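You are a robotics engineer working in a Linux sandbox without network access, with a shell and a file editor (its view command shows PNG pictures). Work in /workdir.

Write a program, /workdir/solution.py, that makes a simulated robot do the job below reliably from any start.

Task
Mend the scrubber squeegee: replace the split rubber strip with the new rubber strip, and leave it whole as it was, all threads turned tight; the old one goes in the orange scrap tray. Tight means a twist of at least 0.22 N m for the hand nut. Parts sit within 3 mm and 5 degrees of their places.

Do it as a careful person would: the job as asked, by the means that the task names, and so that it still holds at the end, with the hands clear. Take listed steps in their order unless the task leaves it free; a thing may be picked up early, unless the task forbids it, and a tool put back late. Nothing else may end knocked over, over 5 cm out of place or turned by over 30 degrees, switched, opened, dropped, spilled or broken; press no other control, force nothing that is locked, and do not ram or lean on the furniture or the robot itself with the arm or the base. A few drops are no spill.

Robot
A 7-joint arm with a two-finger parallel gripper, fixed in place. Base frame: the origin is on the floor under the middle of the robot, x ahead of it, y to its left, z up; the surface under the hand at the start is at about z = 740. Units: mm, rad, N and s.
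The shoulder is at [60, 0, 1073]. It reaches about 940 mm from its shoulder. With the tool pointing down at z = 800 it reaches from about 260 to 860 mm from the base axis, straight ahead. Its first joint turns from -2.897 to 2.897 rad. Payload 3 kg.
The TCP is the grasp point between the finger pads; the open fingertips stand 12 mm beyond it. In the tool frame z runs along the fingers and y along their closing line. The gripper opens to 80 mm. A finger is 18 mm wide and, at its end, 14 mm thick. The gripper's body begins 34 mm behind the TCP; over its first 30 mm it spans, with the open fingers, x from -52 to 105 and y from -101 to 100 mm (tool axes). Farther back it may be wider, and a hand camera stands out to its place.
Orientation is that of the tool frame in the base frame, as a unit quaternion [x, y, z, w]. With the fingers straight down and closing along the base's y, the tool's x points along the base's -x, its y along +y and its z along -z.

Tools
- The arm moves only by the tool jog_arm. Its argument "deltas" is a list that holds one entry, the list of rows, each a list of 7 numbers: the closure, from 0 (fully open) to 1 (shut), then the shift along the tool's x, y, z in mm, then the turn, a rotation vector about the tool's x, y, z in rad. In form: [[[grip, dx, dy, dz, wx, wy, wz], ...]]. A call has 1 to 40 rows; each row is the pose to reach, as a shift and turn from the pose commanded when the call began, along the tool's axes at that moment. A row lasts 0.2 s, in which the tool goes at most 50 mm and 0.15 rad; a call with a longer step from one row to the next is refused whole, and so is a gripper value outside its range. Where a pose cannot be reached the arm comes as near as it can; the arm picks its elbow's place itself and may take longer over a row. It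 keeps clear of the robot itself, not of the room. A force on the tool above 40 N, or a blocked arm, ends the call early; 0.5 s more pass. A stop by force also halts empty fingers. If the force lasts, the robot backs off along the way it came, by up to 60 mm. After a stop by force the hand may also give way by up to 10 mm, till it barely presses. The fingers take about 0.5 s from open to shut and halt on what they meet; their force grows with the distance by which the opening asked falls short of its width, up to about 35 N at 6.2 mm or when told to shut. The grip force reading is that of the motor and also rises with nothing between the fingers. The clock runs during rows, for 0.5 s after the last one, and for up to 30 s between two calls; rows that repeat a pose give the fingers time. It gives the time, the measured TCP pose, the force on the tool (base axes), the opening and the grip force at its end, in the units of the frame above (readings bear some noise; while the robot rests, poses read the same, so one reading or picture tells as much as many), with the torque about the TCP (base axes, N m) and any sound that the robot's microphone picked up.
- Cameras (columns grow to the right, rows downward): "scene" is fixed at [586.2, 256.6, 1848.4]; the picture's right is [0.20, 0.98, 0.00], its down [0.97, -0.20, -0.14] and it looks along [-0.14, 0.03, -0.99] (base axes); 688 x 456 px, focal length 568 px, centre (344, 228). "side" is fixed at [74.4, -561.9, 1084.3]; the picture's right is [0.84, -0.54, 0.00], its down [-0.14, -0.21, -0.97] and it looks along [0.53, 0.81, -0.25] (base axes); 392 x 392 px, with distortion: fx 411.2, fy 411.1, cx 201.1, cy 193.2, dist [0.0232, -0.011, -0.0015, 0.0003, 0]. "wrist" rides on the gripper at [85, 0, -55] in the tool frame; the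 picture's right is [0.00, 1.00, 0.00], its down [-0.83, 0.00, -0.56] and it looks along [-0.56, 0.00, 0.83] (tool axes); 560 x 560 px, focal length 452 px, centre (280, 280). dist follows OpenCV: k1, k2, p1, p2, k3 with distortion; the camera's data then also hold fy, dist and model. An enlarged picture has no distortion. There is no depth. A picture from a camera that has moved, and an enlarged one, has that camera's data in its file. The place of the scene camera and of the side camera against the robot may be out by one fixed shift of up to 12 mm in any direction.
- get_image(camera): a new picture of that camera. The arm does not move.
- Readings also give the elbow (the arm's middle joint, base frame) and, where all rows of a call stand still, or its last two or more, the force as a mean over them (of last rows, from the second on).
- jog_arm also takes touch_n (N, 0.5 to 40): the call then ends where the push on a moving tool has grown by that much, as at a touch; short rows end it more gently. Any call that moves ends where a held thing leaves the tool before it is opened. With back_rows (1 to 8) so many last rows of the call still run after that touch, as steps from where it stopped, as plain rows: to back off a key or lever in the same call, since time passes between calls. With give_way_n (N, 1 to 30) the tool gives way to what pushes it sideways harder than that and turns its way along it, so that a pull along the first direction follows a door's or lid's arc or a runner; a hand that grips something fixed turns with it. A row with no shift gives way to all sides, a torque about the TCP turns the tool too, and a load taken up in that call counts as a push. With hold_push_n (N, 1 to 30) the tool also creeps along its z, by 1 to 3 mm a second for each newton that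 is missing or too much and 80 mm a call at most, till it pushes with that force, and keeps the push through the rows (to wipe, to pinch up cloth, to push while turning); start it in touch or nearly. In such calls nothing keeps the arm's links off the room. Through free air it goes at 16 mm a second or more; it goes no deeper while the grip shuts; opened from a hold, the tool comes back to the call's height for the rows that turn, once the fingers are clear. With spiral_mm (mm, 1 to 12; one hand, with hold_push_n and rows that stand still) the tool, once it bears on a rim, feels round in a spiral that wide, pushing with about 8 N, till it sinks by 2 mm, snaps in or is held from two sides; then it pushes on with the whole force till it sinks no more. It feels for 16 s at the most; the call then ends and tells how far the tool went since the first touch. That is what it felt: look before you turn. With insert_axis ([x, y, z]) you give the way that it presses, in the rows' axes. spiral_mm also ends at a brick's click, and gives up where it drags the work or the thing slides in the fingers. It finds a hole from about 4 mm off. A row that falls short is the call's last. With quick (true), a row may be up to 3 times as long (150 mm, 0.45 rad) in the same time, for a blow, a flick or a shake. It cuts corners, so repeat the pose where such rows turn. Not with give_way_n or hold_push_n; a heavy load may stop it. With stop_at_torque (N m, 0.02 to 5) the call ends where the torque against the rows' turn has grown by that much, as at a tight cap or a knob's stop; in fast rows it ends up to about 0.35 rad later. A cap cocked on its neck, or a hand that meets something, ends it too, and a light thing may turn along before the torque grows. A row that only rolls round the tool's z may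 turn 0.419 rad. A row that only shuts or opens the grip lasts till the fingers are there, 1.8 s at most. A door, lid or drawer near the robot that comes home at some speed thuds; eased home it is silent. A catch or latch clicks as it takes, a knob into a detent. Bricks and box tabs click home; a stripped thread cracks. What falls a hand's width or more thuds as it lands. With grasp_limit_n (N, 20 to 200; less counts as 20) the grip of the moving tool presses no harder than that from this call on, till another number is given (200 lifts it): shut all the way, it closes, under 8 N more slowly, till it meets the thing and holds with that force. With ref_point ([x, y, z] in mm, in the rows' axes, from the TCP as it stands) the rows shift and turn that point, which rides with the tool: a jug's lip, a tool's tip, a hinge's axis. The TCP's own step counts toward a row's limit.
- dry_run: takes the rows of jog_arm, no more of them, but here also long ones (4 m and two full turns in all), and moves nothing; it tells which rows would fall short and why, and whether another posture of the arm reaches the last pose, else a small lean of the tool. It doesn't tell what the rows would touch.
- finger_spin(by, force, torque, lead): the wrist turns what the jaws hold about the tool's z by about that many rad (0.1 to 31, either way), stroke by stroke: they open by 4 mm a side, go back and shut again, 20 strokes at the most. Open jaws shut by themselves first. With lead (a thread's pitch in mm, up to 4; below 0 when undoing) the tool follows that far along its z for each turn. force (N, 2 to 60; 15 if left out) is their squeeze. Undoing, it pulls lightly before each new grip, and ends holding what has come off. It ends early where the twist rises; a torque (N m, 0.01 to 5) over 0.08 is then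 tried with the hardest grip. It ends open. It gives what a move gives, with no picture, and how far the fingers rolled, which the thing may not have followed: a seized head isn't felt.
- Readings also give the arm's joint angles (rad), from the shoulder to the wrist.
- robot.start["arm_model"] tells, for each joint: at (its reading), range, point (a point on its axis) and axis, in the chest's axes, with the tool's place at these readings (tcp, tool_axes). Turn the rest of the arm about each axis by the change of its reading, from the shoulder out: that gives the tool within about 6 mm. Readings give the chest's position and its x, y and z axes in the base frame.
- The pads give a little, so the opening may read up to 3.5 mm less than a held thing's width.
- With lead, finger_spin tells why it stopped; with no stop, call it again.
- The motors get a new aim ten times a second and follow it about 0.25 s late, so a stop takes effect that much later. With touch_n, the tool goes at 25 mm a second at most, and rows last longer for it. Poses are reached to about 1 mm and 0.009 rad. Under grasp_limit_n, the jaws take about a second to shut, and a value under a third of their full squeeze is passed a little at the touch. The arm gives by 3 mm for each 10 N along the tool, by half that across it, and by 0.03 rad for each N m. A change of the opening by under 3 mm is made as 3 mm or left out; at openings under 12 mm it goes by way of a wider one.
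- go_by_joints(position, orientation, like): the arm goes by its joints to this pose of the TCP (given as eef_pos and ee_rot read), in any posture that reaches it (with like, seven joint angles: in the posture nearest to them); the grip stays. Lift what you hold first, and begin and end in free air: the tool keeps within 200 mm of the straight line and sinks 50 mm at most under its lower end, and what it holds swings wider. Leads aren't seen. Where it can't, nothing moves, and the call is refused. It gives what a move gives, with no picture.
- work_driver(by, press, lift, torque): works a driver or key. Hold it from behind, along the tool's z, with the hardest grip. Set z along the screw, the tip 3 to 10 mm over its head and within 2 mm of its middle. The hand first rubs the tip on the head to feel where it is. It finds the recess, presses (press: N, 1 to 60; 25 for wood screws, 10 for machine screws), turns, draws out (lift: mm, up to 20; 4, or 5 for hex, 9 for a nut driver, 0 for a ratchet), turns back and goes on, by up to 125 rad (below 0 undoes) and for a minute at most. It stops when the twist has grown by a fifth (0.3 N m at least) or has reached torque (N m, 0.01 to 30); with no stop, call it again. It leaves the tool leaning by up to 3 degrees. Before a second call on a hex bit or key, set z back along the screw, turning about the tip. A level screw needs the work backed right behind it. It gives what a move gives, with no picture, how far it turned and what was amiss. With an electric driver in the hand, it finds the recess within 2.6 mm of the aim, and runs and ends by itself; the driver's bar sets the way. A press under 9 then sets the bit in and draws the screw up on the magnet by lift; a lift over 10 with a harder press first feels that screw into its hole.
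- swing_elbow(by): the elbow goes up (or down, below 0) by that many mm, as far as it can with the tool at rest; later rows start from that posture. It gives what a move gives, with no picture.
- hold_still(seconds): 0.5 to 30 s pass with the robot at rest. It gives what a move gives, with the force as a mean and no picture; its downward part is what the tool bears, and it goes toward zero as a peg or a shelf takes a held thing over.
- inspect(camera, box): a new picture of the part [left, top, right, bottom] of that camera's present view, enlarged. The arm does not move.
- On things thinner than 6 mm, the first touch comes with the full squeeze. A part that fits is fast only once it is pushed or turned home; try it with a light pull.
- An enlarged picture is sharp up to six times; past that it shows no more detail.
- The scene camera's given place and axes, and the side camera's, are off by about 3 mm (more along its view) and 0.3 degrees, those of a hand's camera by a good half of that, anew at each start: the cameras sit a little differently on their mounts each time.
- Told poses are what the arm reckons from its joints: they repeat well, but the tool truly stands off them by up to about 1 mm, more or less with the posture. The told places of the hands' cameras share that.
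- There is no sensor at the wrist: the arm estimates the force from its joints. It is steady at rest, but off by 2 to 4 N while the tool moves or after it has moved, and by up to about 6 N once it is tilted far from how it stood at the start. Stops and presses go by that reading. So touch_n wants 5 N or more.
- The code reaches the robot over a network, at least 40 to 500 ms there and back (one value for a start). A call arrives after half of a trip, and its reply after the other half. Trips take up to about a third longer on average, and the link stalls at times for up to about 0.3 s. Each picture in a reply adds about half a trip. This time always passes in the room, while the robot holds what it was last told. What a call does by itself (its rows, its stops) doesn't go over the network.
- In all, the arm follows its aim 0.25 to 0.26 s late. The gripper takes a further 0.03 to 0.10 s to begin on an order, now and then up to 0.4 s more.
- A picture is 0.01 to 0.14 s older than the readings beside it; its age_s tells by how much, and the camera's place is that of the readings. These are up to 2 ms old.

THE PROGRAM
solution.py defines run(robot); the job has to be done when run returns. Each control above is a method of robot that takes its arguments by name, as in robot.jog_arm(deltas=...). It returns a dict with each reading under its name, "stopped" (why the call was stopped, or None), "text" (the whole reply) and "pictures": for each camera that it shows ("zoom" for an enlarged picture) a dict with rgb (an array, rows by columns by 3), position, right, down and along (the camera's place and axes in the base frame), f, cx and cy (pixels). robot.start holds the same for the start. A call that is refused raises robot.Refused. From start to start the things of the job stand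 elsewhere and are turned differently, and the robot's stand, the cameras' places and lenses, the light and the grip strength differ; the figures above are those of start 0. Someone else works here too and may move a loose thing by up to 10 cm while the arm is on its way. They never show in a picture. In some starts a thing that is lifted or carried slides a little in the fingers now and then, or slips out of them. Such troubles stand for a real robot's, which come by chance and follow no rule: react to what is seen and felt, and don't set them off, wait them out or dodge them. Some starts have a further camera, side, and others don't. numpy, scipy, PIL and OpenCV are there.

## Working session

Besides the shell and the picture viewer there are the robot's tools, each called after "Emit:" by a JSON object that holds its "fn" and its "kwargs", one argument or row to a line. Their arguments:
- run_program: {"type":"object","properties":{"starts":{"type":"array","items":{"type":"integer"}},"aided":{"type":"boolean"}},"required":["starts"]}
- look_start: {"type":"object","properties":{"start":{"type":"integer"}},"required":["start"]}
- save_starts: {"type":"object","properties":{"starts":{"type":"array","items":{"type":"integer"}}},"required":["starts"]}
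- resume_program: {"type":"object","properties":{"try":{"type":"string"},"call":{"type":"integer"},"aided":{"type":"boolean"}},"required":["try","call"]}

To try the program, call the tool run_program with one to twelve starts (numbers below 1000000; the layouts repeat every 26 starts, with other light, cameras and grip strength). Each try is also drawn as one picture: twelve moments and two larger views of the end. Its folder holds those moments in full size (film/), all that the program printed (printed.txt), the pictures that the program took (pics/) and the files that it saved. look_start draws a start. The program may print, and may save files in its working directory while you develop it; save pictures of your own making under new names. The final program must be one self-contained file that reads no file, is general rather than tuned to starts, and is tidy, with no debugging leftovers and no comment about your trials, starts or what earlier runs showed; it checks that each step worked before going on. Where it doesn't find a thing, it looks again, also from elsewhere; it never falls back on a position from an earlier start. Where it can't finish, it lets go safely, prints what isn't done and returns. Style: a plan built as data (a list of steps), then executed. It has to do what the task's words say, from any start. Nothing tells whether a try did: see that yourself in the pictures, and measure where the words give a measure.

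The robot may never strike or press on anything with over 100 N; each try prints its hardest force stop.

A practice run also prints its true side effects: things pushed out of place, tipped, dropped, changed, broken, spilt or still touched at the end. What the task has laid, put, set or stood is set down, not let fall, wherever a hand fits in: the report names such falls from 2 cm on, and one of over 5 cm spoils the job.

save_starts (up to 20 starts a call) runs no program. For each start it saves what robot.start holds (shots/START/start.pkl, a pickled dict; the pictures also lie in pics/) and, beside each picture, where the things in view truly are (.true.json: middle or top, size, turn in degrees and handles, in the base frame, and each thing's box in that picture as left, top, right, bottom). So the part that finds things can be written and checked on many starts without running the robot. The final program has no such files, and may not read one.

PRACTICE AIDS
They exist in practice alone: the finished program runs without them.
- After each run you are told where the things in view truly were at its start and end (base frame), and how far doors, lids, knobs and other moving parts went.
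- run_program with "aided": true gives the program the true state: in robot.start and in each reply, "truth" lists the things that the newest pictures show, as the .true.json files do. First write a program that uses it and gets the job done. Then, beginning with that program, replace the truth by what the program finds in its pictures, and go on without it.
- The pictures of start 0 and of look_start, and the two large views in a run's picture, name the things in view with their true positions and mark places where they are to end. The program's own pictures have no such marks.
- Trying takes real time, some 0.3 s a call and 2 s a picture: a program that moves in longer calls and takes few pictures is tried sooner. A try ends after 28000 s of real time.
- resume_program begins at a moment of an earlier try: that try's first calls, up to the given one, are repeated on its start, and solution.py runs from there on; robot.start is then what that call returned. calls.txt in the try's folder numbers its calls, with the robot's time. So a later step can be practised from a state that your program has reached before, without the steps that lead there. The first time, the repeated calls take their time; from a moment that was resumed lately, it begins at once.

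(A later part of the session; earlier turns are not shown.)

```bash
cd /workdir; cat src/a_head.py src/d_map.py src/e_arm.py
```

```text
"""Replace the split rubber strip of a scrubber squeegee with the new one.

Units are mm, rad and N, in the robot's base frame. Each long thing has axes of its own: u along it
(its yaw) and v across it, towards the squeegee's back. Its place is the middle of the line through
its two holes, on its top face.
"""
from collections import namedtuple
from contextlib import suppress
from itertools import product

import cv2
import numpy as np
from scipy.ndimage import gaussian_filter1d
from scipy.optimize import least_squares
from scipy.spatial.transform import Rotation

Pose = namedtuple("Pose", "at yaw")
Patch = namedtuple("Patch", "colours sign z u0 u1 v0 v1")
Flat = namedtuple("Flat", "name colours front back thick seat worn", defaults=[0.0])
Nut = namedtuple("Nut", "name colours u thick")
Hold = namedtuple("Hold", "thing offset axes")
Step = namedtuple("Step", "name action args")

Z = np.array([0.0, 0.0, 1.0])
FLAT = np.array([1.0, 1.0, 0.0])
SHOULDER = np.array([60.0, 0.0, 1073.0])
TABLE_Z, REST_Z, TRAY_FLOOR_Z, TRAY_RIM_Z, BEAM_Z, STUD_Z = 740.0, 754.0, 744.0, 770.0, 776.0, 802.0
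HALF_LENGTH, STUD_U, HOLE_RADIUS = 160.0, 100.0, 3.9
NUT_SEAT_Z, NUT_FREE_Z, THREAD_PITCH = 808.0, 814.0, 1.0

GREY, RED, YELLOW, ORANGE, BROWN, DARK = range(6)
PALETTE = {(0.0, 0.0): GREY, (1.05, 0.22): RED, (0.41, 0.18): BROWN,
           (0.21, 0.95): YELLOW, (0.23, 1.5): YELLOW, (0.56, 0.54): ORANGE, (0.64, 0.95): ORANGE, (0.76, 1.5): ORANGE}

OLD = Flat("split strip", (BROWN,), -30.0, 15.0, 5.0, BEAM_Z, worn=4.9)
NEW = Flat("new strip", (RED,), -30.0, 15.0, 5.0, BEAM_Z)
BAR = Flat("clamp bar", (DARK,), -12.0, 12.0, 10.0, BEAM_Z + 5.0)
NUTS = (Nut("first hand nut", (YELLOW,), STUD_U, 17.0), Nut("second hand nut", (YELLOW,), -STUD_U, 17.0))
TRAY = Flat("scrap tray", (ORANGE,), -55.0, 55.0, 30.0, TABLE_Z)


class Trouble(Exception):
    """A step did not go as it should."""


class Unseen(Trouble):
    """A picture does not show what it should."""


# ---------------------------------------------------------------- geometry

def wrap(angle):
    return (angle + np.pi) % (2 * np.pi) - np.pi


def axes(yaw):
    c, s = np.cos(yaw), np.sin(yaw)
    return np.stack([c, s, 0 * c], -1), np.stack([-s, c, 0 * c], -1)


def bearing(vector):
    return np.arctan2(vector[..., 1], vector[..., 0])


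def level(point, z):
    return point * FLAT + z * Z


def gap(a, b):
    return np.linalg.norm((a - b) * FLAT, axis=-1)


def spot(pose, along, across=0.0, z=None):
    u, v = axes(pose.yaw)
    point = pose.at + along * u + across * v
    return point if z is None else level(point, z)


def frame(yaw, pitch=0.0):
    return Rotation.from_euler("ZY", [yaw, pitch]).as_matrix()


def middle(flat):
    return (flat.front + flat.back) / 2


def extent(thing):
    """Half the length of a thing, and its front and back across it."""
    if thing in NUTS:
        return 15.0, -15.0, 15.0
    return 180.0 if thing is TRAY else HALF_LENGTH, thing.front, thing.back


def corners(pose, box, margin=0.0):
    u, front, back = np.add(box, [margin, -margin, margin])
    return np.array([spot(pose, *corner) for corner in ((-u, front), (u, front), (u, back), (-u, back))])



# ---------------------------------------------------------------- room on the table

WRIST_REACH, ROLL_MIDDLE = 708.0, 1.25 * np.pi
SQUEEGEE_BOX = (HALF_LENGTH, -30.0, 58.0)
SQUEEGEE_PARTS = ((HALF_LENGTH, -30.0, 15.0), (78.0, 15.0, 58.0))
HAND = np.array([[0, -60, 52], [0, -30, 52], [0, 0, 52], [0, 30, 52], [0, 60, 52], [40, 0, 45], [70, 0, 42]], float)


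def disc(size):
    return cv2.getStructuringElement(cv2.MORPH_ELLIPSE, (size, size))


def discs_at(discs, at, yaw):
    """Middles of discs given as (u, v, radius), for many places and yaws at once."""
    u, v = axes(yaw)
    return at[..., None, :] + discs[:, :1] * u[..., None, :] + discs[:, 1:2] * v[..., None, :]


def load_discs(thing, lead):
    """Discs that cover a thing, gripped this far ahead of its middle, and the fingers beside it."""
    u, front, back = extent(thing)
    half = (back - front) / 2
    body = [[0, 0, 20]] if thing in NUTS else [[along - lead, 0, half + 3] for along in np.linspace(10 - u, u - 10, 13)]
    return np.array(body + [[0, side * (half + 17), 13] for side in (-1, 1)], float)


def wrist_distance(at, pointing=-Z):
    """How far the wrist is from the shoulder with the tool at a place and pointing some way."""
    flange = at - 207 * pointing - SHOULDER
    along = (flange * pointing).sum(-1)
    return np.hypot(along, np.sqrt((flange ** 2).sum(-1) - along ** 2) - 88)


def within_reach(at):
    while wrist_distance(at) > WRIST_REACH:
        at = at - 5 * axes(bearing(at - SHOULDER))[0]
    return at


def roll_middle(at):
    """The tool's heading at which its last joint is in the middle of its range."""
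    return bearing(at - SHOULDER) + ROLL_MIDDLE


def unwrap(heading, at):
    return roll_middle(at) + wrap(heading - roll_middle(at))


def shortfall(have, want):
    return np.maximum(want - have, 0) ** 2


class Table:
    """Clear top, tall things and edges of the table, from a scene view with the arm out of the way."""
    CELL, HALF = 4.0, 220

    def __init__(self, view, squeegee, low_things):
        self.pose = Pose(level(squeegee.at, TABLE_Z), squeegee.yaw)
        logs = np.log(cv2.GaussianBlur(view.rgb, (0, 0), 1.3) + 4)
        slope = np.hypot(*(cv2.Scharr(logs, -1, *order, scale=1 / 32) for order in ((1, 0), (0, 1)))).max(-1)
        plain = view.from_above((slope < 0.026).astype(np.float32), self.pose, self.HALF, self.CELL) > 0.9
        chroma = cv2.blur(np.diff(view.from_above(logs, self.pose, self.HALF, self.CELL)), (3, 3))
        beside = self.cover([(squeegee, SQUEEGEE_BOX)], 45) & plain
        plain &= np.linalg.norm(chroma - np.median(chroma[beside], axis=0), axis=-1) < 0.08
        _, regions = cv2.connectedComponents(cv2.morphologyEx(plain.astype(np.uint8), cv2.MORPH_OPEN, disc(7)), connectivity=4)
        clear = np.isin(regions, np.flatnonzero(np.bincount(regions[beside])[1:] > 20) + 1)
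        low = self.cover([(squeegee, SQUEEGEE_BOX), *low_things], 35)
        top = np.zeros(clear.shape, np.uint8)
        cv2.fillConvexPoly(top, cv2.convexHull(cv2.findNonZero((clear | self.cover(low_things, 0)).astype(np.uint8))), 1)
        tall = cv2.morphologyEx((~clear & ~low).astype(np.uint8), cv2.MORPH_OPEN, disc(9))
        tall[:self.HALF] = 0
        self.clear, self.top, self.headroom = (self.distances(mask) for mask in (clear, top, tall == 0))

    def cells(self, points):
        local = np.stack([(points - self.pose.at) @ axis for axis in axes(self.pose.yaw)], -1)
        return np.clip(np.rint(local / self.CELL) + self.HALF, 0, 2 * self.HALF).astype(np.int32)

    def cover(self, boxes, margin):
        mask = np.zeros((2 * self.HALF + 1,) * 2, np.uint8)
        for pose, box in boxes:
            cv2.fillConvexPoly(mask, self.cells(corners(pose, box, margin)), 1)
        return mask > 0

    def distances(self, mask):
        """The distance to a mask's border: above 0 inside it, below 0 outside."""
        inside, outside = (cv2.distanceTransform(m.astype(np.uint8), cv2.DIST_L2, 5) for m in (mask > 0, mask == 0))
        return self.CELL * (inside - outside)

    def finger_room(self, boxes, tray):
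        """Distances from some things and from the walls of the tray."""
        walls = self.cover([(tray, extent(TRAY))], -2) & ~self.cover([(tray, extent(TRAY))], -7)
        return self.distances(~self.cover(boxes, -2) & ~walls)

    def room(self, field, discs, at, yaw):
        cells = self.cells(discs_at(discs, at, yaw))
        return (field[cells[..., 1], cells[..., 0]] - discs[:, 2]).min(-1)

    def hand_cost(self, at, yaw, posts=()):
        """Grows where the hand, pointing down, nears tall things, posts or the ends of the arm's reach."""
        cost = shortfall(self.room(self.headroom, HAND, at, yaw), 15)
        middles = discs_at(HAND, at, yaw)
        for post in posts:
            cost = cost + 3 * shortfall((gap(middles, post) - HAND[:, 2]).min(-1), 28)
        cost = cost + 3 * shortfall(WRIST_REACH - wrist_distance(at), 5) + shortfall(gap(at, SHOULDER), 300)
        return cost + 3000 * shortfall(np.pi - np.abs(wrap(yaw - roll_middle(at))), 0.7)

    def free_spot(self, discs, source, posts, taken=()):
        """The best place and heading for the hand to set down what these discs cover."""
        grid = 12.0 * np.mgrid[-45:46, -30:26].reshape(2, -1).T
        places = level(self.pose.at + grid @ np.array(axes(self.pose.yaw)), TABLE_Z + 15)
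        places = places[self.room(self.clear, np.zeros((1, 3)), places, np.zeros(len(places))) > 20]
        best = (np.inf, None)
        for turn in np.radians(np.arange(-180, 180, 10)):
            yaws = np.full(len(places), source.yaw + turn)
            room = self.room(self.clear, discs, places, yaws)
            for point in taken:
                room = np.minimum(room, (gap(discs_at(discs, places, yaws), point) - discs[:, 2] - 25).min(-1))
            cost = (4 * shortfall(room, 12) + 0.2 * shortfall(self.room(self.top, discs, places, yaws), 50)
                    + self.hand_cost(places, yaws, posts) + 0.5 * shortfall(WRIST_REACH - wrist_distance(places), 45)
                    + gap(places, source.at) + 60 * abs(turn))
            cost[room < 0] = np.inf
            if len(cost) and cost.min() < best[0]:
                best = (cost.min(), Pose(places[cost.argmin()], source.yaw + turn))
        Table.last = best[0]  # DEV
        if best[0] > 2500:
            raise Trouble("there is no free spot on the table")
        return best[1]

    def half_way(self, discs, start, end):
        """A pose between two of the hand that keeps a carried thing over the table and off tall things."""
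        first, last = unwrap(start.yaw, start.at), unwrap(end.yaw, end.at)
        grid = np.mgrid[-6:7, -6:7, 0:5].reshape(3, -1).T
        vias = (start.at + end.at) / 2 + 25.0 * grid * FLAT
        yaws = first + (last - first) * grid[:, 2] / 4
        cost = gap(vias, start.at) + gap(vias, end.at) + 0.1 * gap(vias, (start.at + end.at) / 2) + 10 * np.abs(grid[:, 2] - 2)
        for at, yaw in ((start.at, first), (end.at, last)):
            for share in np.linspace(0.125, 1, 8):
                places, headings = at + share * (vias - at), yaw + share * (yaws - yaw)
                cost += 0.1 * (self.hand_cost(places, headings) + shortfall(self.room(self.headroom, discs, places, headings), 35))
                cost += 0.01 * shortfall(self.room(self.top, discs, places, headings), 10)
        return Pose(vias[cost.argmin()], yaws[cost.argmin()])



# ---------------------------------------------------------------- the arm

FINE_SHIFT, FINE_TURN = 1.0, 0.009
HOME_RADIUS, HOME_Z = 350.0, 1050.0
NUT_OPENING, LOWEST_ON_STUD = 47.0, NUT_SEAT_Z - 1.0


def upright(heading):
    """The tool's axes with the fingers pointing down and its x along a heading."""
    return frame(heading) * [1, -1, -1]


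def heading_of(turn):
    return np.arctan2(turn[1, 0] + turn[0, 1], turn[0, 0] - turn[1, 1])


def rotation(vector):
    return Rotation.from_rotvec(vector).as_matrix()


def rotation_vector(turn):
    return Rotation.from_matrix(turn).as_rotvec()


class Arm:
    """Moves of the tool to poses in the base frame. The aim is the pose last commanded."""

    def __init__(self, robot):
        self.robot, self.reading, self.closure = robot, robot.start, 0.0
        self.aim_at, self.aim_axes = self.at, self.axes
        self.loaded = False

    @property
    def at(self):
        return np.array(self.reading["eef_pos"], float)

    @property
    def axes(self):
        return Rotation.from_quat(self.reading["ee_rot"]).as_matrix()

    @property
    def width(self):
        return self.reading["grip_width"]

    @property
    def twist(self):
        return self.reading["ft_torque"][2]

    def jog(self, rows, **options):
        """Run rows; True where they ended early by feel, as the options ask for."""
        rows = np.array(rows, float)
        self.reading, self.closure = self.robot.jog_arm(deltas=[rows.tolist()], **options), rows[-1, 0]
        stopped, short = self.reading["stopped"], any(key.startswith("out of reach") for key in self.reading)
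        aim_at, aim_axes = self.aim_at + self.aim_axes @ rows[-1, 1:4], self.aim_axes @ rotation(rows[-1, 4:])
        shift, turn = self.at - aim_at, rotation_vector(self.axes @ aim_axes.T)
        trust = 1.0 if stopped or short else 0.25
        self.aim_at = aim_at + shift * np.where(np.abs(shift) > 1.1 * FINE_SHIFT, 1.0, trust)
        self.aim_axes = rotation(turn * np.where(np.abs(turn) > FINE_TURN, 1.0, trust)) @ aim_axes
        if self.loaded and self.width < 15:
            self.loaded = False
            raise Trouble("the part slipped out of the fingers")
        if short:
            raise Trouble("a pose is out of reach")
        if stopped and not options:
            raise Trouble(stopped)
        return bool(stopped)

    def go(self, at, turn=None, pace=None, **options):
        """Go straight to a pose, turning the way round that the wrist allows; True where a touch ended it."""
        turn = self.aim_axes if turn is None else turn
        pace = pace or (25.0 if self.loaded else 45.0)
        ends = []
        for place, tool in ((self.aim_at, self.aim_axes), (at, turn)):
            heading = unwrap(heading_of(tool), place)
            ends.append(np.r_[place, heading, rotation_vector(upright(heading).T @ tool)])
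        way = ends[1] - ends[0]
        count = int(max(np.linalg.norm(way[:3]) / pace, np.linalg.norm(way[3:]) / 0.11)) + 1
        poses = np.linspace(*ends, count + 1)[1:]
        for part in np.array_split(poses, (count + 39) // 40):
            rows = [[self.closure, *(pose[:3] - self.aim_at) @ self.aim_axes,
                     *rotation_vector(self.aim_axes.T @ upright(pose[3]) @ rotation(pose[4:]))] for pose in part]
            if self.jog(rows, **options):
                return True
        return False

    def sweep(self, azimuth, heading):
        """Go by the joints, elbow up, to a pose high over the table's edge in some direction from the shoulder."""
        at = level(SHOULDER + HOME_RADIUS * axes(azimuth)[0], HOME_Z)
        posture = [azimuth, -0.5, 0.0, 2.65, 0.0, 1.0, azimuth + np.pi - unwrap(heading, at)]
        self.reading = self.robot.go_by_joints(position=at.tolist(), like=[float(angle) for angle in posture],
                                               orientation=Rotation.from_matrix(upright(heading)).as_quat().tolist())
        self.aim_at, self.aim_axes = self.at, self.axes
        if self.reading["stopped"]:
            raise Trouble(self.reading["stopped"])

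    def feel(self, rise, touch=7.0):
        """Go slowly up, or down below 0, till a touch; tell how far short of the whole way it stopped."""
        goal = self.aim_at + rise * Z
        return abs(self.at[2] - goal[2]) if self.go(goal, pace=2.0, touch_n=touch) else 0.0

    def press(self, depth):
        """Go slowly down, pushing on past a light catch; tell how far short of the whole way it stopped."""
        short = self.feel(-depth, touch=6)
        return self.feel(-short, touch=11) if short else 0.0

    def feel_round(self):
        """Feel for a hole in a small spiral, and push in."""
        self.jog([[self.closure, 0, 0, 0, 0, 0, 0]] * 3, hold_push_n=9, spiral_mm=4)

    def open(self, width):
        self.loaded = False
        self.jog([[1 - min(width, 80) / 80, 0, 0, 0, 0, 0, 0]])

    def shut(self, least, most):
        self.jog([[1, 0, 0, 0, 0, 0, 0]])
        if not least < self.width < most:
            raise Trouble(f"the fingers shut to {self.width} mm, which is not the part's width")

    def screw(self, angle):
        """Turn a nut in the grip, following its thread; above 0 tightens."""
        count = int(abs(angle) / 0.4) + 1
        shares = [*np.arange(1, count + 1) / count, 1.0]
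        sink = min(THREAD_PITCH * angle / (2 * np.pi), self.aim_at[2] - LOWEST_ON_STUD)
        shut = [[1, 0, 0, 0, 0, 0, 0]] if self.closure < 1 else []
        self.jog(shut + [[1, 0, 0, share * sink, 0, 0, share * angle] for share in shares])

    def swing(self, angle):
        """Let go of a nut and turn round it."""
        count = int(abs(angle) / 0.4) + 1
        self.jog([[1 - NUT_OPENING / 80, 0, 0, 0, 0, 0, share * angle] for share in [*np.arange(count + 1) / count, 1.0]])
```

```bash
cd /workdir; sed -n 1,360p src/f_job.py
```

```text
# ---------------------------------------------------------------- the job

CRUISE_Z = 840.0
LEAD, NUT_GRIP_DEPTH, FINGERTIP = 40.0, 4.0, 12.0
GRIP_HEIGHT = {OLD: -1.0, NEW: -1.0, BAR: 2.7}
TIGHT_TWIST = 0.3


def handy(lead, lean):
    """Whether a flat part can be laid on the studs with a grip this far ahead of its middle and leaning so much."""
    return LEAD - 12 < lead < LEAD + 35 and lean < 0.11


def flat_grips(flat, at, turn):
    """Tool poses in reach for gripping a flat part, each with a cost: best upright, a little ahead of its middle."""
    for lead, pitch, roll in product([LEAD, 55, 70, 90, *range(-140, 141, 20)], range(0, 21, 5), range(-10, 11, 5)):
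        place = at + turn @ [lead, middle(flat), GRIP_HEIGHT[flat]]
        place[2] = max(place[2], TABLE_Z + FINGERTIP + 1.1 + 0.15 * pitch + 0.8 * abs(roll))
        tool = upright(bearing(turn[:, 0])) @ rotation(np.radians([roll, -pitch, 0]))
        if wrist_distance(place, tool[:, 2]) <= WRIST_REACH:
            cost = abs(lead - LEAD) + 6 * max(abs(lead) - 90, 0) + 6 * pitch + 12 * abs(roll)
            yield place, tool, cost + (0 if handy(lead, np.radians(pitch + 2 * abs(roll))) else 100)


def on_stud(top):
    """The tool's place for turning a nut on its stud, with the fingertips clear of the bar."""
    return level(top, max(top[2] - NUT_GRIP_DEPTH, LOWEST_ON_STUD))


def nut_grips(top, heading, slant=0.0):
    """Tool poses for gripping a nut, each with a cost: best at the given heading, the more so if it slants that way."""
    for turn in np.radians(np.arange(-180, 180, 15)):
        yield top - NUT_GRIP_DEPTH * Z, upright(heading + turn), 30 * abs(turn) + 200 * slant * np.sin(turn) ** 2


def lies_in(tray, pose):
    return (np.abs((corners(pose, extent(OLD)) - tray.at) @ frame(tray.yaw))[:, :2] <= [180, 55]).all()


class Job:
    """What is known about the things, and the actions that the plan is made of."""

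    def __init__(self, robot):
        self.robot, self.arm = robot, Arm(robot)
        self.mount, self.scene_shift = np.zeros(6), np.zeros(3)
        self.mounted, self.loose, self.dropped, self.hold = [OLD, BAR, *NUTS], {}, set(), None
        self.squeegee = self.table = None
        self.homes, self.snags = {}, []

    def note(self, thing, pose=None, dropped=False, mounted=False):
        """Record a thing as loose at a pose (dropped: it may lie anyhow), as mounted, or as neither."""
        if pose and not dropped and thing not in self.dropped:
            self.homes[thing] = pose
        self.mounted = [part for part in self.mounted if part is not thing] + [thing] * mounted
        self.dropped = self.dropped - {thing} | set([thing] * dropped)
        self.loose.pop(thing, None)
        if pose:
            self.loose[thing] = pose

    # ------------------------------------------------------------ looking

    def look(self):
        return View(self.robot.get_image(camera="wrist")["pictures"]["wrist"], self.mount, on_hand=True)

    def scene(self):
        view = View(self.robot.get_image(camera="scene")["pictures"]["scene"])
        view.at = view.at + self.scene_shift
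        return view

    def lookouts(self):
        """Directions for the arm, those first in which it hides least of the table from the scene camera."""
        view = View(self.robot.start["pictures"]["scene"])
        work = view.on_plane(view.centre, TABLE_Z)
        ahead = bearing(work - SHOULDER)
        zone = np.array([work + 400 * side * axes(ahead)[1] - back * axes(ahead)[0] for side in np.linspace(-1, 1, 9) for back in (0, 200)])

        def hiding(azimuth):
            hand = level(SHOULDER + HOME_RADIUS * axes(azimuth)[0], HOME_Z)
            shadows = view.on_plane(view.project(hand + np.outer([0, 120, 300], Z)), TABLE_Z)
            return shortfall(gap(shadows[:, None], zone).min(), 260) + 2000 * abs(azimuth - ahead)

        return sorted(set(np.clip(ahead + np.array([-1.3, -0.9, -0.45, 0.0, 0.45, 0.9, 1.3]), -1.9, 1.9)), key=hiding)

    def scenes(self):
        """Scene views with the arm out of the way in one direction after another."""
        arm = self.arm
        if arm.at[2] < HOME_Z - 100:
            arm.go(level(arm.aim_at, max(arm.aim_at[2], CRUISE_Z + 50)))
            with suppress(self.robot.Refused):
                arm.sweep(bearing(arm.at - SHOULDER), roll_middle(arm.at))
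        for lookout in self.lookouts()[:4]:
            with suppress(self.robot.Refused):
                arm.sweep(lookout, lookout + ROLL_MIDDLE)
            yield self.scene()

    def survey(self):
        """Find everything afresh; what stays unseen is looked for by the hand camera where it was last."""
        views, found = [], set() if OLD in [*self.mounted, *self.loose] else {TRAY}
        for view in self.scenes():
            if self.table is None and not self.find_first(view):
                continue
            views.append(view)
            found |= {thing for thing in self.loose if thing not in found and self.find_again(thing, view)}
            if found >= set(self.loose):
                break
        if not views:
            raise Unseen("the squeegee, the new strip and the tray are not all to be seen")
        hidden = views[0].shadow(corners(pose, extent(thing), 5) for thing, pose in self.loose.items())
        pose, score = locate(views[0], squeegee_model(self.layers), self.squeegee, 130, 0.7, hidden)
        log("  survey squeegee", pose.at, np.degrees(pose.yaw), score)  # DEV
        if score > 0.6:
            self.squeegee = pose
        self.table = Table(views[0], self.squeegee, [(pose, extent(thing)) for thing, pose in self.loose.items()])

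    def find_first(self, view):
        self.squeegee, score = locate(view, squeegee_model(self.layers), Pose(view.on_plane(view.centre, TABLE_Z), 0.0), 400, np.pi)
        for thing, top in ((NEW, REST_Z + NEW.thick), (TRAY, TRAY_RIM_Z)):
            near = Pose(level(self.squeegee.at, top), self.squeegee.yaw - np.pi / 2)
            self.loose[thing], fit = locate(view, model_of(thing, top), near, 650, np.pi / 2)
            score = min(score, fit - 0.1)
        return score > 0.6

    def find_again(self, thing, view):
        """Look for a loose thing near its last place, then all over the table."""
        others = [self.place_of(nut) for nut in NUTS if thing in NUTS and nut is not thing]
        for reach, swing, least in ((12, 0.05, 0.8), (130, 0.7, 0.55), (450, np.pi / 2, 0.7)):
            pose = self.loose[thing]
            pose, score = locate(view, model_of(thing, pose.at[2]), pose, reach, 0 if thing in NUTS else swing, self.lookalike(thing, view), others)
            log("  survey" if score > least else "  unseen", thing.name, pose.at, np.degrees(pose.yaw), score)  # DEV
            if score > least:
                self.loose[thing] = pose
                return True
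        return False

    def lookalike(self, thing, view):
        """Where a view shows the squeegee, which is as dark as the bar; a bar that fell may well lie on it."""
        outlines = [corners(Pose(level(self.squeegee.at, z), self.squeegee.yaw), (HALF_LENGTH, v, 45.0), 2)
                    for z, v in ((TABLE_Z, -32.0), (BEAM_Z, -15.0))]
        return view.shadow([np.vstack(outlines)] if thing is BAR and thing not in self.dropped else [])

    @property
    def layers(self):
        return [part for part in self.mounted if part not in NUTS]

    @property
    def posts(self):
        """Points along the squeegee's top, which the hand has to keep off when it is low."""
        return [spot(self.squeegee, u) for u in np.linspace(-150, 150, 7)]

    def place_of(self, nut):
        return self.loose[nut].at if nut in self.loose else spot(self.squeegee, nut.u, 0, NUT_SEAT_Z)

    def seat(self, flat):
        return Pose(level(self.squeegee.at, flat.seat + flat.thick), self.squeegee.yaw)

    def is_seated(self, flat, at, turn):
        """Whether a flat part lies in line with the studs and so low that they must go through its holes."""
        seat = self.seat(flat)
        return all((np.abs((at + u * turn[:, 0] - seat.at) @ frame(seat.yaw)) < [STUD_U + 30, 5, 3]).all() for u in (0, STUD_U))

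    def find_near(self, thing, guess, view, hidden=None):
        """A thing's pose in a view of the hand camera, by its colour."""
        pose, score = locate(view, model_of(thing, guess.at[2]), guess, 60, 0 if thing in NUTS else 0.3, hidden)
        log("  near", thing.name, pose.at, np.degrees(pose.yaw), score)  # DEV
        if score < (0.35 if thing in self.dropped and thing not in NUTS else 0.55):
            raise Unseen(f"the {thing.name} is not where it was")
        return pose

    def look_from(self, point, heading, back, above):
        self.travel(within_reach(point - back * axes(heading)[0] + above * Z), upright(heading))
        return self.look()

    def find_nut(self, nut, heading):
        """The middle of a nut's top from two looks, which leave the hand over it."""
        top = self.place_of(nut)
        self.dropped |= {nut} & set(self.loose)
        high = self.look_from(top, heading, 50, 85)
        first = see_nut(high, self.find_near(nut, Pose(top, 0.0), high).at)
        low = self.look_from(first, heading, 0, 25)
        top = cross_rays([(high, first), (low, see_nut(low, first, 9.0))])
        log("  nut", first, top)  # DEV
        if nut in self.loose and gap(top, spot(self.squeegee, nut.u)) < 6 and NUT_SEAT_Z - 2 < top[2] < NUT_FREE_Z + 2:
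            self.note(nut, mounted=True)
        elif nut in self.loose:
            raised = bool(top[2] > TABLE_Z + nut.thick + 2.5)
            top[2] = top[2] if raised else TABLE_Z + nut.thick
            self.note(nut, Pose(top, heading), dropped=raised)
        return top

    def find_fallen(self, nut, heading):
        """The middle of a nut that may lie anyhow and the mouth of its hole, from two looks."""
        near = level(self.place_of(nut), BEAM_Z)
        views = [self.look_from(level(near, CRUISE_Z), heading, back, 30) for back in (40, -35)]
        centre, mouth = (cross_rays(zip(views, points)) for points in zip(*(see_knob(view, near) for view in views)))
        log("  dropped nut", centre, mouth - centre)  # DEV
        if not TABLE_Z < centre[2] < NUT_FREE_Z:
            raise Unseen(f"the look at the {nut.name} makes no sense")
        return centre, mouth

    def find_flat(self, flat):
        """Place and axes of a loose flat part, which may lie raised and aslant, from two looks."""
        pose = self.loose[flat]
        high = self.look_from(spot(pose, 110), pose.yaw, 0, 150)
        pose = self.find_near(flat, pose, high, self.lookalike(flat, high))
        at, turn = pose.at, frame(pose.yaw)
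        if flat in self.dropped:
            at, turn = see_edges(high, flat, at, turn, 7.0)
            log("  rough", at, np.degrees([bearing(turn[:, 0]), turn[2, 0]]), np.ravel(see_edges.last))  # DEV
        place, tool = self.clearest(flat, flat_grips(flat, at, turn), 0)
        self.travel(level(place, max(place[2] + 50, CRUISE_Z if flat in self.dropped else 0)), tool)
        low = self.look()
        at, turn = see_edges(low, flat, at, turn)
        try:
            at = see_hole(low, flat, at, turn)
        except Unseen:
            if flat not in self.dropped:
                raise
        log("  flat", at, np.degrees([bearing(turn[:, 0]), turn[2, 0]]), np.ravel(see_edges.last))  # DEV
        if not TABLE_Z - 4 < at[2] - flat.thick < STUD_Z + 8 or abs(turn[2, 0]) > 0.35:
            raise Unseen(f"the look at the {flat.name} makes no sense")
        raised = at[2] + 160 * abs(turn[2, 0]) > TABLE_Z + flat.thick + 4
        if self.is_seated(flat, at, turn):
            self.note(flat, mounted=True)
        else:
            self.note(flat, Pose(at, bearing(turn[:, 0])), dropped=flat in self.dropped and bool(raised))
        return at, turn

    def find_stud(self, u, view):
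        return see_stud(view, spot(self.squeegee, u, 0, STUD_Z), BEAM_Z + sum(part.thick for part in self.layers))

    def find_studs(self, back, across):
        """Measure the squeegee's pose by its studs, with the hand about this far behind and beside each."""
        for behind in (back, back + 15, back - 15):
            views = []
            for u in (-STUD_U, STUD_U):
                self.travel(spot(self.squeegee, u - behind, across, CRUISE_Z - 10), self.tool_for(self.squeegee)[1])
                views.append(self.look())
            with suppress(Unseen):
                tops = [self.find_stud(u, view) for u, view in zip((-STUD_U, STUD_U), views)]
                log("  studs", tops, gap(*tops))  # DEV
                if abs(gap(*tops) - 2 * STUD_U) < 1.3:
                    self.squeegee = Pose(level(np.mean(tops, axis=0), TABLE_Z), bearing(tops[1] - tops[0]))
                    return
        raise Unseen("the studs are not where they should be")

    def see_held(self):
        """Measure how the held thing sits in the fingers, where it may have slid; tell its place and axes."""
        view, (thing, offset, turn) = self.look(), self.hold
        at, turn = view.tool_at + view.tool_axes @ offset, view.tool_axes @ turn
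        if thing in NUTS:
            at = see_nut(view, at + (2 - offset[2]) * view.tool_axes[:, 2], 11.0, view.tool_axes.T[1:])
        else:
            at, turn = see_edges(view, thing, at, turn, 6.0)
            at = see_hole(view, thing, at, turn)
        self.hold = self.hold._replace(offset=(at - view.tool_at) @ view.tool_axes, axes=view.tool_axes.T @ turn)
        log("  held", thing.name, self.hold.offset, np.degrees(rotation_vector(self.hold.axes @ upright(0))))  # DEV
        return at, turn

    def nut_top(self, swing):
        """The middle of the top of the nut between the fingers, seen before and after a swing round it."""
        sightings = []
        for angle in (0.0, swing):
            if angle:
                self.arm.swing(angle)
            view = self.look()
            sightings.append((view, see_nut(view, view.tool_at + NUT_GRIP_DEPTH * Z, 7.0, view.tool_axes.T[1:])))
        log("  nut top", cross_rays(sightings), self.arm.at)  # DEV
        return cross_rays(sightings)

    # ------------------------------------------------------------ moving and handling

    def tool_for(self, pose):
        """The tool's pose that brings the held thing, level, to a pose."""
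        if self.hold is None:
            return pose.at, upright(pose.yaw)
        turn = frame(pose.yaw) @ self.hold.axes.T
        return pose.at - turn @ self.hold.offset, turn

    @property
    def lead(self):
        """How far ahead of the held thing's middle the fingers are."""
        return -self.hold.offset @ self.hold.axes[:, 0]

    @property
    def lean(self):
        """How far the tool leans when the held thing is level."""
        return np.linalg.norm(self.hold.axes[:2, 2])

    def travel(self, at, turn):
        """Go to a pose of the tool: straight if it is near, else up, across the table and down."""
        arm = self.arm
        if arm.at[2] > HOME_Z - 20:
            arm.sweep(bearing(at - SHOULDER), heading_of(turn))
        start, end = Pose(arm.aim_at, heading_of(arm.aim_axes)), Pose(at, heading_of(turn))
        if gap(start.at, at) > 60 or abs(wrap(end.yaw - start.yaw)) > 0.3:
            heights = np.maximum([start.at[2], at[2]], CRUISE_Z)
            if start.at[2] < heights[0] - 12:
                arm.go(level(start.at, heights[0]))
            if gap(start.at, at) > 220:
                via = self.table.half_way(load_discs(self.hold.thing, self.lead) if self.hold else HAND, start, end)
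                arm.go(level(via.at, heights.mean()), frame(via.yaw - end.yaw) @ turn)
            if at[2] < heights[1] - 12:
                arm.go(level(at, heights[1]), turn)
        arm.go(at, turn)

    def clearest(self, thing, grips, opening):
        """The best of some grips on a loose thing, given the room that the fingers and the hand have."""
        grips = list(grips)
        if not grips:
            raise Trouble(f"the {thing.name} is out of reach")
        places, tools, costs = (np.array(part) for part in zip(*grips))
        headings = np.array([heading_of(tool) for tool in tools])
        boxes = [(pose, extent(other)) for other, pose in self.loose.items() if other not in (thing, TRAY)]
        field = self.table.finger_room(boxes + [(self.squeegee, box) for box in SQUEEGEE_PARTS], self.loose[TRAY])
        fingers = np.array([[0, side * (opening / 2 + 7), 9] for side in (-1, 1)])
        if opening:
            costs = costs + 4 * np.minimum(shortfall(self.table.room(field, fingers, places, headings), 4), 150)
            if thing in self.dropped or thing in NUTS:
                costs = costs + np.minimum(0.3 * self.table.hand_cost(places, headings, self.posts if places[:, 2].min() < BEAM_Z else ()), 4000)
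            for snag in self.snags:
                costs = costs + 1000 * (gap(places, snag.at) + 30 * np.abs(np.sin(headings - snag.yaw)) < 18)
        log("  grip cost", costs.min())  # DEV
        return places[costs.argmin()], tools[costs.argmin()]

    def lower_onto(self, top_z, at, turn, opening):
        """Bring the open fingers down round a thing whose top is at some height."""
        self.arm.open(opening)
        self.travel(at + 25 * Z, turn)
        if self.arm.feel(at[2] - self.arm.aim_at[2]) > max(2.5, top_z - at[2] + FINGERTIP - 5):
            self.snags.append(Pose(at, heading_of(turn)))
            raise Trouble("the fingers came down on something")

    def take(self, thing, at, turn):
        """Lift the thing in the grip, which has this place and these axes, clear of what it lay on."""
        arm, tool_at = self.arm, self.arm.at
        if thing in NUTS and thing not in self.dropped:
            view = self.look()
            at, tool_at = see_nut(view, at), view.tool_at
        self.hold = Hold(thing, (at - tool_at) @ arm.axes, arm.axes.T @ turn)
        arm.loaded = True
        if arm.feel(30, touch=10):
            arm.feel(tool_at[2] - arm.aim_at[2])
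            self.hold = None
            raise Trouble(f"the {thing.name} does not come free")
        self.note(thing)
        with suppress(Unseen):
            self.see_held()

    def pick_flat(self, flat):
        width = flat.back - flat.front
        if flat in self.mounted:
            self.find_studs(45, middle(flat))
            at, turn = self.seat(flat).at, frame(self.squeegee.yaw)
        else:
            at, turn = self.find_flat(flat)
        place, tool = self.clearest(flat, flat_grips(flat, at, turn), (width + 14) * (flat in self.loose))
        self.lower_onto((at + ((place - at) @ turn[:, 0]) * turn[:, 0])[2], place, tool, width + 14)
        self.arm.shut(width - 6, width + 3)
```

```bash
cd /workdir; sed -n 361,710p src/f_job.py
```

```text
        self.take(flat, at, turn)

    def grip_nut(self, nut, heading):
        """Shut the fingers on a nut, two lobes to each; tell its top."""
        top = self.find_nut(nut, heading)
        at, turn = on_stud(top), upright(heading)
        if nut in self.loose:
            at, turn = self.clearest(nut, nut_grips(top, heading), NUT_OPENING + 2)
        self.lower_onto(top[2], at, turn, NUT_OPENING + 2)
        self.arm.shut(28, 36)
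        if self.arm.width > 32.3:
            self.arm.swing(np.pi / 8)
            self.arm.shut(28, 36)
        return top

    def retrieve(self, nut):
        """Look at a nut that fell; unless it stands on the table or on its stud, move it to a free spot."""
        heading = roll_middle(self.place_of(nut)) - np.pi / 2
        centre, mouth = self.find_fallen(nut, heading)
        top, slant = centre + 7 * Z, gap(mouth, centre)
        self.note(nut, Pose(top, heading), dropped=True)
        if slant < 2:
            top = self.find_nut(nut, heading)
        if nut in self.dropped:
            at, turn = self.clearest(nut, nut_grips(top, bearing(mouth - centre), slant), NUT_OPENING + 2)
            self.lower_onto(top[2], at, turn, NUT_OPENING + 2)
            self.arm.shut(24, 38)
            self.take(nut, top, frame(heading_of(turn)))
            self.park()

    def let_go(self, room=14.0):
        self.hold = None
        self.arm.open(self.arm.width + room)
        self.arm.go(self.arm.aim_at + 30 * Z, pace=10.0)

    def set_down(self, pose, room=14.0):
        """Lower the held thing till it, or the fingertips beside it, rest at a pose, and let go."""
        thing, (at, turn) = self.hold.thing, self.tool_for(pose)
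        self.travel(at + 45 * Z, turn)
        with suppress(Unseen):
            self.see_held()
        at, turn = self.tool_for(pose)
        self.arm.go(at + 35 * Z, turn)
        short = self.arm.feel(-43, touch=6) - 8
        log("  set down short", short)  # DEV
        if not -7 < short < 16:
            raise Trouble(f"the {thing.name} did not come to rest where it should")
        self.note(thing, pose)
        if short > 3:
            self.arm.go(self.arm.aim_at + 2 * Z)
        self.let_go(room)

    def park(self):
        """Set the held thing down on a free spot of the table."""
        thing, hand = self.hold.thing, Pose(self.arm.at, heading_of(self.arm.axes))
        posts, taken = [spot(self.squeegee, u) for u in (-STUD_U, STUD_U)], ()
        if thing in NUTS and BAR in self.mounted and OLD in self.mounted:
            discs = load_discs(BAR, LEAD)
            bar = self.table.free_spot(discs, Pose(spot(self.squeegee, LEAD), self.squeegee.yaw), posts)
            taken = discs_at(discs, bar.at, np.array(bar.yaw))
        if thing in NUTS:
            posts, hand = self.posts, Pose(hand.at, self.squeegee.yaw - np.pi / 2)
        free = self.table.free_spot(load_discs(thing, self.lead), hand, posts, taken)
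        log("  park", free.at, np.degrees(free.yaw), Table.last)  # DEV
        across = 0.0 if thing in NUTS else -middle(thing)
        self.set_down(Pose(spot(free, -self.lead, across, TABLE_Z + thing.thick), free.yaw))

    def put_back(self):
        """Set the held thing down where it last lay well, or else on a free spot."""
        home = self.homes.get(self.hold.thing)
        if home:
            at, turn = self.tool_for(home)
            if wrist_distance(at, turn[:, 2]) < WRIST_REACH + 2:
                return self.set_down(home)
        return self.park()

    def carry_to_tray(self):
        """Carry the held strip over the tray; if the tray does not show beside it, draw back for the scene camera."""
        tray = self.loose[TRAY]
        self.travel(*self.tool_for(Pose(spot(tray, 115 - self.lead, -middle(OLD), TRAY_RIM_Z + 35), tray.yaw)))
        view = self.look()
        near = Pose(view.tool_at + view.tool_axes @ self.hold.offset + (self.lead + 10) * view.tool_axes[:, 0], tray.yaw)
        seen, score = locate(view, model_of(TRAY, TRAY_RIM_Z), tray, 60, 0.02, view.shadow([corners(near, (80, OLD.front, OLD.back), 2)]))
        log("  tray", seen.at - tray.at, np.degrees(seen.yaw - tray.yaw), score)  # DEV
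        if score > 0.6 and gap(seen.at, tray.at) < 12:
            self.loose[TRAY] = seen
        else:
            self.travel(*self.tool_for(Pose(level(self.squeegee.at, CRUISE_Z), self.squeegee.yaw)))
            self.find_again(TRAY, self.scene())

    def free_hand(self):
        """After trouble: set down what is still held, or note where it fell; open the fingers and rise."""
        arm = self.arm
        with suppress(Trouble):
            if self.hold and arm.loaded:
                arm.go(level(arm.aim_at, max(arm.aim_at[2], CRUISE_Z)), pace=10.0)
                self.put_back()
        with suppress(Trouble):
            if self.hold and arm.loaded:
                arm.feel(TABLE_Z + 5 - arm.aim_at[2], touch=6)
        if self.hold:
            thing, offset, turn = self.hold
            at = level(arm.at + arm.axes @ offset, TABLE_Z + thing.thick)
            self.note(thing, Pose(at, bearing((arm.axes @ turn)[:, 0])), dropped=True)
            self.hold = None
        if arm.closure == 1:
            self.let_go()

    def line_up(self, goal, holes):
        """Bring the held thing's holes, which lie this far along it, to their places in a goal pose."""
        arm = self.arm
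        at, turn = self.tool_for(goal)
        self.travel(at + 20 * Z, turn)
        for allowed in (0.0, 0.6, 0.7, 0.9, 1.1, 1.1, 1.2, 1.3):
            at, turn = self.see_held()
            if not handy(LEAD, self.lean):
                raise Trouble(f"the {self.hold.thing.name} has tipped in the fingers")
            misses = np.array([at + u * turn[:, 0] - spot(goal, u) for u in holes])
            miss, off_level = gap(misses, 0).max(), np.abs(misses[:, 2]).max()
            log("  miss", miss, misses, np.degrees(wrap(bearing(turn[:, 0]) - goal.yaw)))  # DEV
            if miss > 2.5 or off_level > 2:
                arm.go(*self.tool_for(goal))
            elif miss > allowed:
                yaw = wrap(goal.yaw - bearing(turn[:, 0])) if len(holes) > 1 else 0.0
                swivel = frame(FINE_TURN * round(yaw / FINE_TURN))
                shift = (goal.at - arm.at - swivel @ (at - arm.at)) * FLAT @ arm.axes
                arm.go(arm.aim_at + arm.aim_axes @ (FINE_SHIFT * np.round(shift / FINE_SHIFT)), swivel @ arm.aim_axes)
            else:
                return at
        raise Trouble(f"the {self.hold.thing.name} does not line up with the studs")

    def spin(self, way, half_turns):
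        """Turn a nut by half turns, way +1 to tighten and -1 to undo; it stays in the grip."""
        for count in range(half_turns):
            if count:
                self.arm.swing(-way * np.pi)
            self.arm.screw(way * np.pi)

    def centre_on(self, top):
        self.arm.go(on_stud(top), upright(heading_of(self.arm.aim_axes)))

    def spin_and_see(self, way, half_turns):
        """Spin a nut, then centre the open fingers on it for more; tell its top."""
        self.spin(way, half_turns)
        top = self.nut_top(-way * np.pi)
        self.centre_on(top)
        return top

    def undo(self, top):
        """Unscrew the nut in the grip till it is off its thread; tell its top."""
        for _ in range(3):
            half_turns = int(2 * (NUT_FREE_Z - top[2]) / THREAD_PITCH) - 1
            if half_turns > 1:
                top = self.spin_and_see(-1, half_turns)
        if top[2] < NUT_FREE_Z - 1.5 * THREAD_PITCH:
            raise Trouble("the nut does not come undone")
        self.arm.swing(0.0)
        self.centre_on(level(top, NUT_FREE_Z - 2 * THREAD_PITCH))
        self.spin(-1, 4)
        return level(top, NUT_FREE_Z)

    def set_on_stud(self, nut):
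        """Set the held nut on the tip of its stud and centre the open fingers on it; tell its top."""
        arm, stud = self.arm, spot(self.squeegee, nut.u, 0, STUD_Z)
        heading = roll_middle(stud) + np.pi / 2
        stud = self.find_stud(nut.u, self.look_from(stud, heading, 45, 38))
        hovering = self.line_up(Pose(stud + (nut.thick + 4) * Z, heading), (0.0,))
        arm.press(hovering[2] - NUT_FREE_Z + 1)
        top, _ = self.see_held()
        log("  nut short", top - level(stud, NUT_FREE_Z))  # DEV
        if top[2] > NUT_FREE_Z + 1.7:
            arm.feel_round()
            top, _ = self.see_held()
            log("  nut short spiral", top - level(stud, NUT_FREE_Z))  # DEV
        if top[2] > NUT_FREE_Z + 2.5 or gap(top, stud) > 5:
            raise Trouble("the nut does not go onto its stud")
        self.note(nut, mounted=True)
        self.hold = None
        arm.open(NUT_OPENING)
        self.centre_on(level(stud, NUT_FREE_Z))
        return level(stud, NUT_FREE_Z)

    def tighten(self):
        """Turn a nut on in small steps till it twists back hard."""
        arm, twists, turned, step = self.arm, [], 0.0, 0.1
        arm.shut(28, 36)
        settled = arm.width
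        for _ in range(130):
            arm.screw(step)
            turned, settled = turned + step, min(settled, arm.width)
            twists.append(arm.twist)
            idle = np.median(twists[:-4]) if len(twists) > 12 else 0.0
            twist = np.mean(twists[-4:]) - idle
            log(f"{arm.twist:.2f}/{arm.width - settled:.1f}", end=" ")  # DEV
            if len(twists) >= 3 and (twist >= TIGHT_TWIST or twist >= 0.2 and arm.width > settled + 0.8):
                log("\n  tight", idle, twist)  # DEV
                return
            if turned > np.pi + (1.0 if twist > 0.08 else 0.0):
                arm.swing(-np.pi)
                arm.shut(28, 36)
                turned, settled = turned - np.pi, arm.width
        raise Trouble("the nut does not come tight")

    # ------------------------------------------------------------ actions of the plan

    def gauge_cameras(self):
        """Correct both cameras' told places by looks at the nuts from several sides."""
        sightings, tops, coarse = [], [], [self.place_of(nut) for nut in NUTS]
        for k, nut in enumerate(NUTS):
            top = coarse[k]
            for n, (turn, back, above) in enumerate(((1.5, 55, 90), (1.5, 0, 25), (0, 45, 42), (-1.5, 45, 42), (-1.5, 0, 25))):
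                view = self.look_from(top, roll_middle(top) + turn * (1 - 2 * k), back, above)
                top = see_nut(view, top if n else self.find_near(nut, Pose(top, 0.0), view).at)
                sightings.append((view.picture, view.project(top), k))
            tops.append(top)
        self.mount, tops = fit_mount(sightings, tops)
        log("  mount", self.mount * [1, 1, 1, 1000, 1000, 1000], tops, gap(*tops), tops - coarse)  # DEV
        if abs(gap(*tops) - 2 * STUD_U) > 1.5 or gap(tops, coarse).max() > 25:
            raise Trouble("the squeegee has moved")
        self.scene_shift = (tops - coarse).mean(0) * FLAT

    def take_off_nut(self, nut):
        if nut in self.dropped:
            self.retrieve(nut)
        if nut in self.mounted:
            top = self.undo(self.grip_nut(nut, roll_middle(self.place_of(nut)) - np.pi / 2))
            self.take(nut, top, frame(heading_of(self.arm.axes)))
            self.park()

    def take_off_bar(self):
        if BAR in self.dropped:
            self.find_flat(BAR)
        if BAR in self.mounted or BAR in self.dropped:
            self.pick_flat(BAR)
            self.park()

    def scrap_old_strip(self):
        if OLD in self.mounted or not lies_in(self.loose[TRAY], self.loose[OLD]):
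            self.pick_flat(OLD)
            self.carry_to_tray()
            tray = self.loose[TRAY]
            self.set_down(Pose(spot(tray, 0, -middle(OLD), TRAY_FLOOR_Z + OLD.thick), tray.yaw), room=4.0)
        view = self.look_from(spot(self.loose[OLD], 110), self.loose[OLD].yaw, 0, 150)
        self.loose[OLD] = strip = self.find_near(OLD, self.loose[OLD], view)
        self.loose[TRAY] = self.find_near(TRAY, self.loose[TRAY], view, view.shadow([corners(strip, extent(OLD), 2)]))
        if not lies_in(self.loose[TRAY], strip):
            self.dropped.add(OLD)
            raise Trouble("the split strip does not lie in the tray")
        self.note(OLD)

    def lay_on(self, flat):
        if flat in self.dropped:
            self.find_flat(flat)
        if flat in self.mounted:
            return
        self.pick_flat(flat)
        if not handy(self.lead, self.lean):
            self.park()
            self.survey()
            self.pick_flat(flat)
        self.find_studs(30, flat.front - flat.back - 7)
        seated = self.seat(flat)
        hovering = self.line_up(Pose(level(seated.at, STUD_Z + flat.thick + 5), seated.yaw), (-STUD_U, STUD_U))
        short = self.arm.press(10)
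        view = self.look()
        expected = view.tool_axes @ self.hold.axes
        _, tilted = see_edges(view, flat, view.tool_at + view.tool_axes @ self.hold.offset, expected)
        log("  threading", short, np.degrees(tilted[2, 0] - expected[2, 0]))  # DEV
        if short > 2 or abs(tilted[2, 0] - expected[2, 0]) > 0.015:
            raise Trouble(f"the {flat.name} does not go over the studs")
        short = self.arm.press(hovering[2] - 10 + short - seated.at[2] + 5) - 5
        log("  laid short", short)  # DEV
        self.note(flat, seated, dropped=True)
        self.let_go()
        self.arm.go(level(self.arm.aim_at, CRUISE_Z))
        at, turn = see_edges(self.look(), flat, seated.at, frame(seated.yaw))
        log("  laid", at - seated.at, np.degrees([wrap(bearing(turn[:, 0]) - seated.yaw), turn[2, 0]]))  # DEV
        if not self.is_seated(flat, at, turn):
            raise Trouble(f"the {flat.name} is not in its seat")
        self.note(flat, mounted=True)

    def screw_on_nut(self, nut):
        if nut in self.dropped:
            self.retrieve(nut)
        top = self.grip_nut(nut, self.loose[nut].yaw if nut in self.loose else roll_middle(self.place_of(nut)) + np.pi / 2)
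        if nut in self.loose:
            self.take(nut, top, frame(heading_of(self.arm.axes)))
            top = self.set_on_stud(nut)
        for _ in range(3):
            half_turns = int(2 * (top[2] - NUT_SEAT_Z) / THREAD_PITCH - 1.5)
            if half_turns > 0:
                top = self.spin_and_see(+1, half_turns)
        if top[2] > NUT_SEAT_Z + 1.5 * THREAD_PITCH:
            raise Trouble("the nut does not take the thread")
        self.tighten()
        self.let_go()
        if self.find_nut(nut, heading_of(self.arm.axes))[2] > NUT_SEAT_Z + 1.5 * THREAD_PITCH:
            raise Trouble("the nut is not down on the bar")

    def stand_clear(self):
        """The survey before this action has taken the hand away; all that is left is to check."""
        if set(self.mounted) != {NEW, BAR, *NUTS}:
            raise Trouble("the squeegee is not whole")


PLAN = [
    Step("gauge the cameras", Job.gauge_cameras, ()),
    Step("take off the first hand nut", Job.take_off_nut, (NUTS[0],)),
    Step("take off the second hand nut", Job.take_off_nut, (NUTS[1],)),
    Step("take off the clamp bar", Job.take_off_bar, ()),
    Step("put the split strip in the scrap tray", Job.scrap_old_strip, ()),
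    Step("lay the new strip on the studs", Job.lay_on, (NEW,)),
    Step("lay the clamp bar on the studs", Job.lay_on, (BAR,)),
    Step("screw the first hand nut on tight", Job.screw_on_nut, (NUTS[0],)),
    Step("screw the second hand nut on tight", Job.screw_on_nut, (NUTS[1],)),
    Step("stand clear", Job.stand_clear, ()),
]
ATTEMPTS = 10


def carry_out(job, step):
    for _ in range(ATTEMPTS):
        try:
            job.free_hand()
            job.survey()
            step.action(job, *step.args)
            return True
        except (Trouble, job.robot.Refused) as trouble:
            print(f"{step.name}: {trouble}")
            log_trouble()  # DEV
    return False


def run(robot):
    job = Job(robot)
    for number, step in enumerate(PLAN):
        log("STEP", step.name)  # DEV
        if not carry_out(job, step):
            with suppress(Trouble, robot.Refused):
                job.free_hand()
            print("Not done:", "; ".join(left.name for left in PLAN[number:]))
            return
    print("The squeegee is mended.")
```

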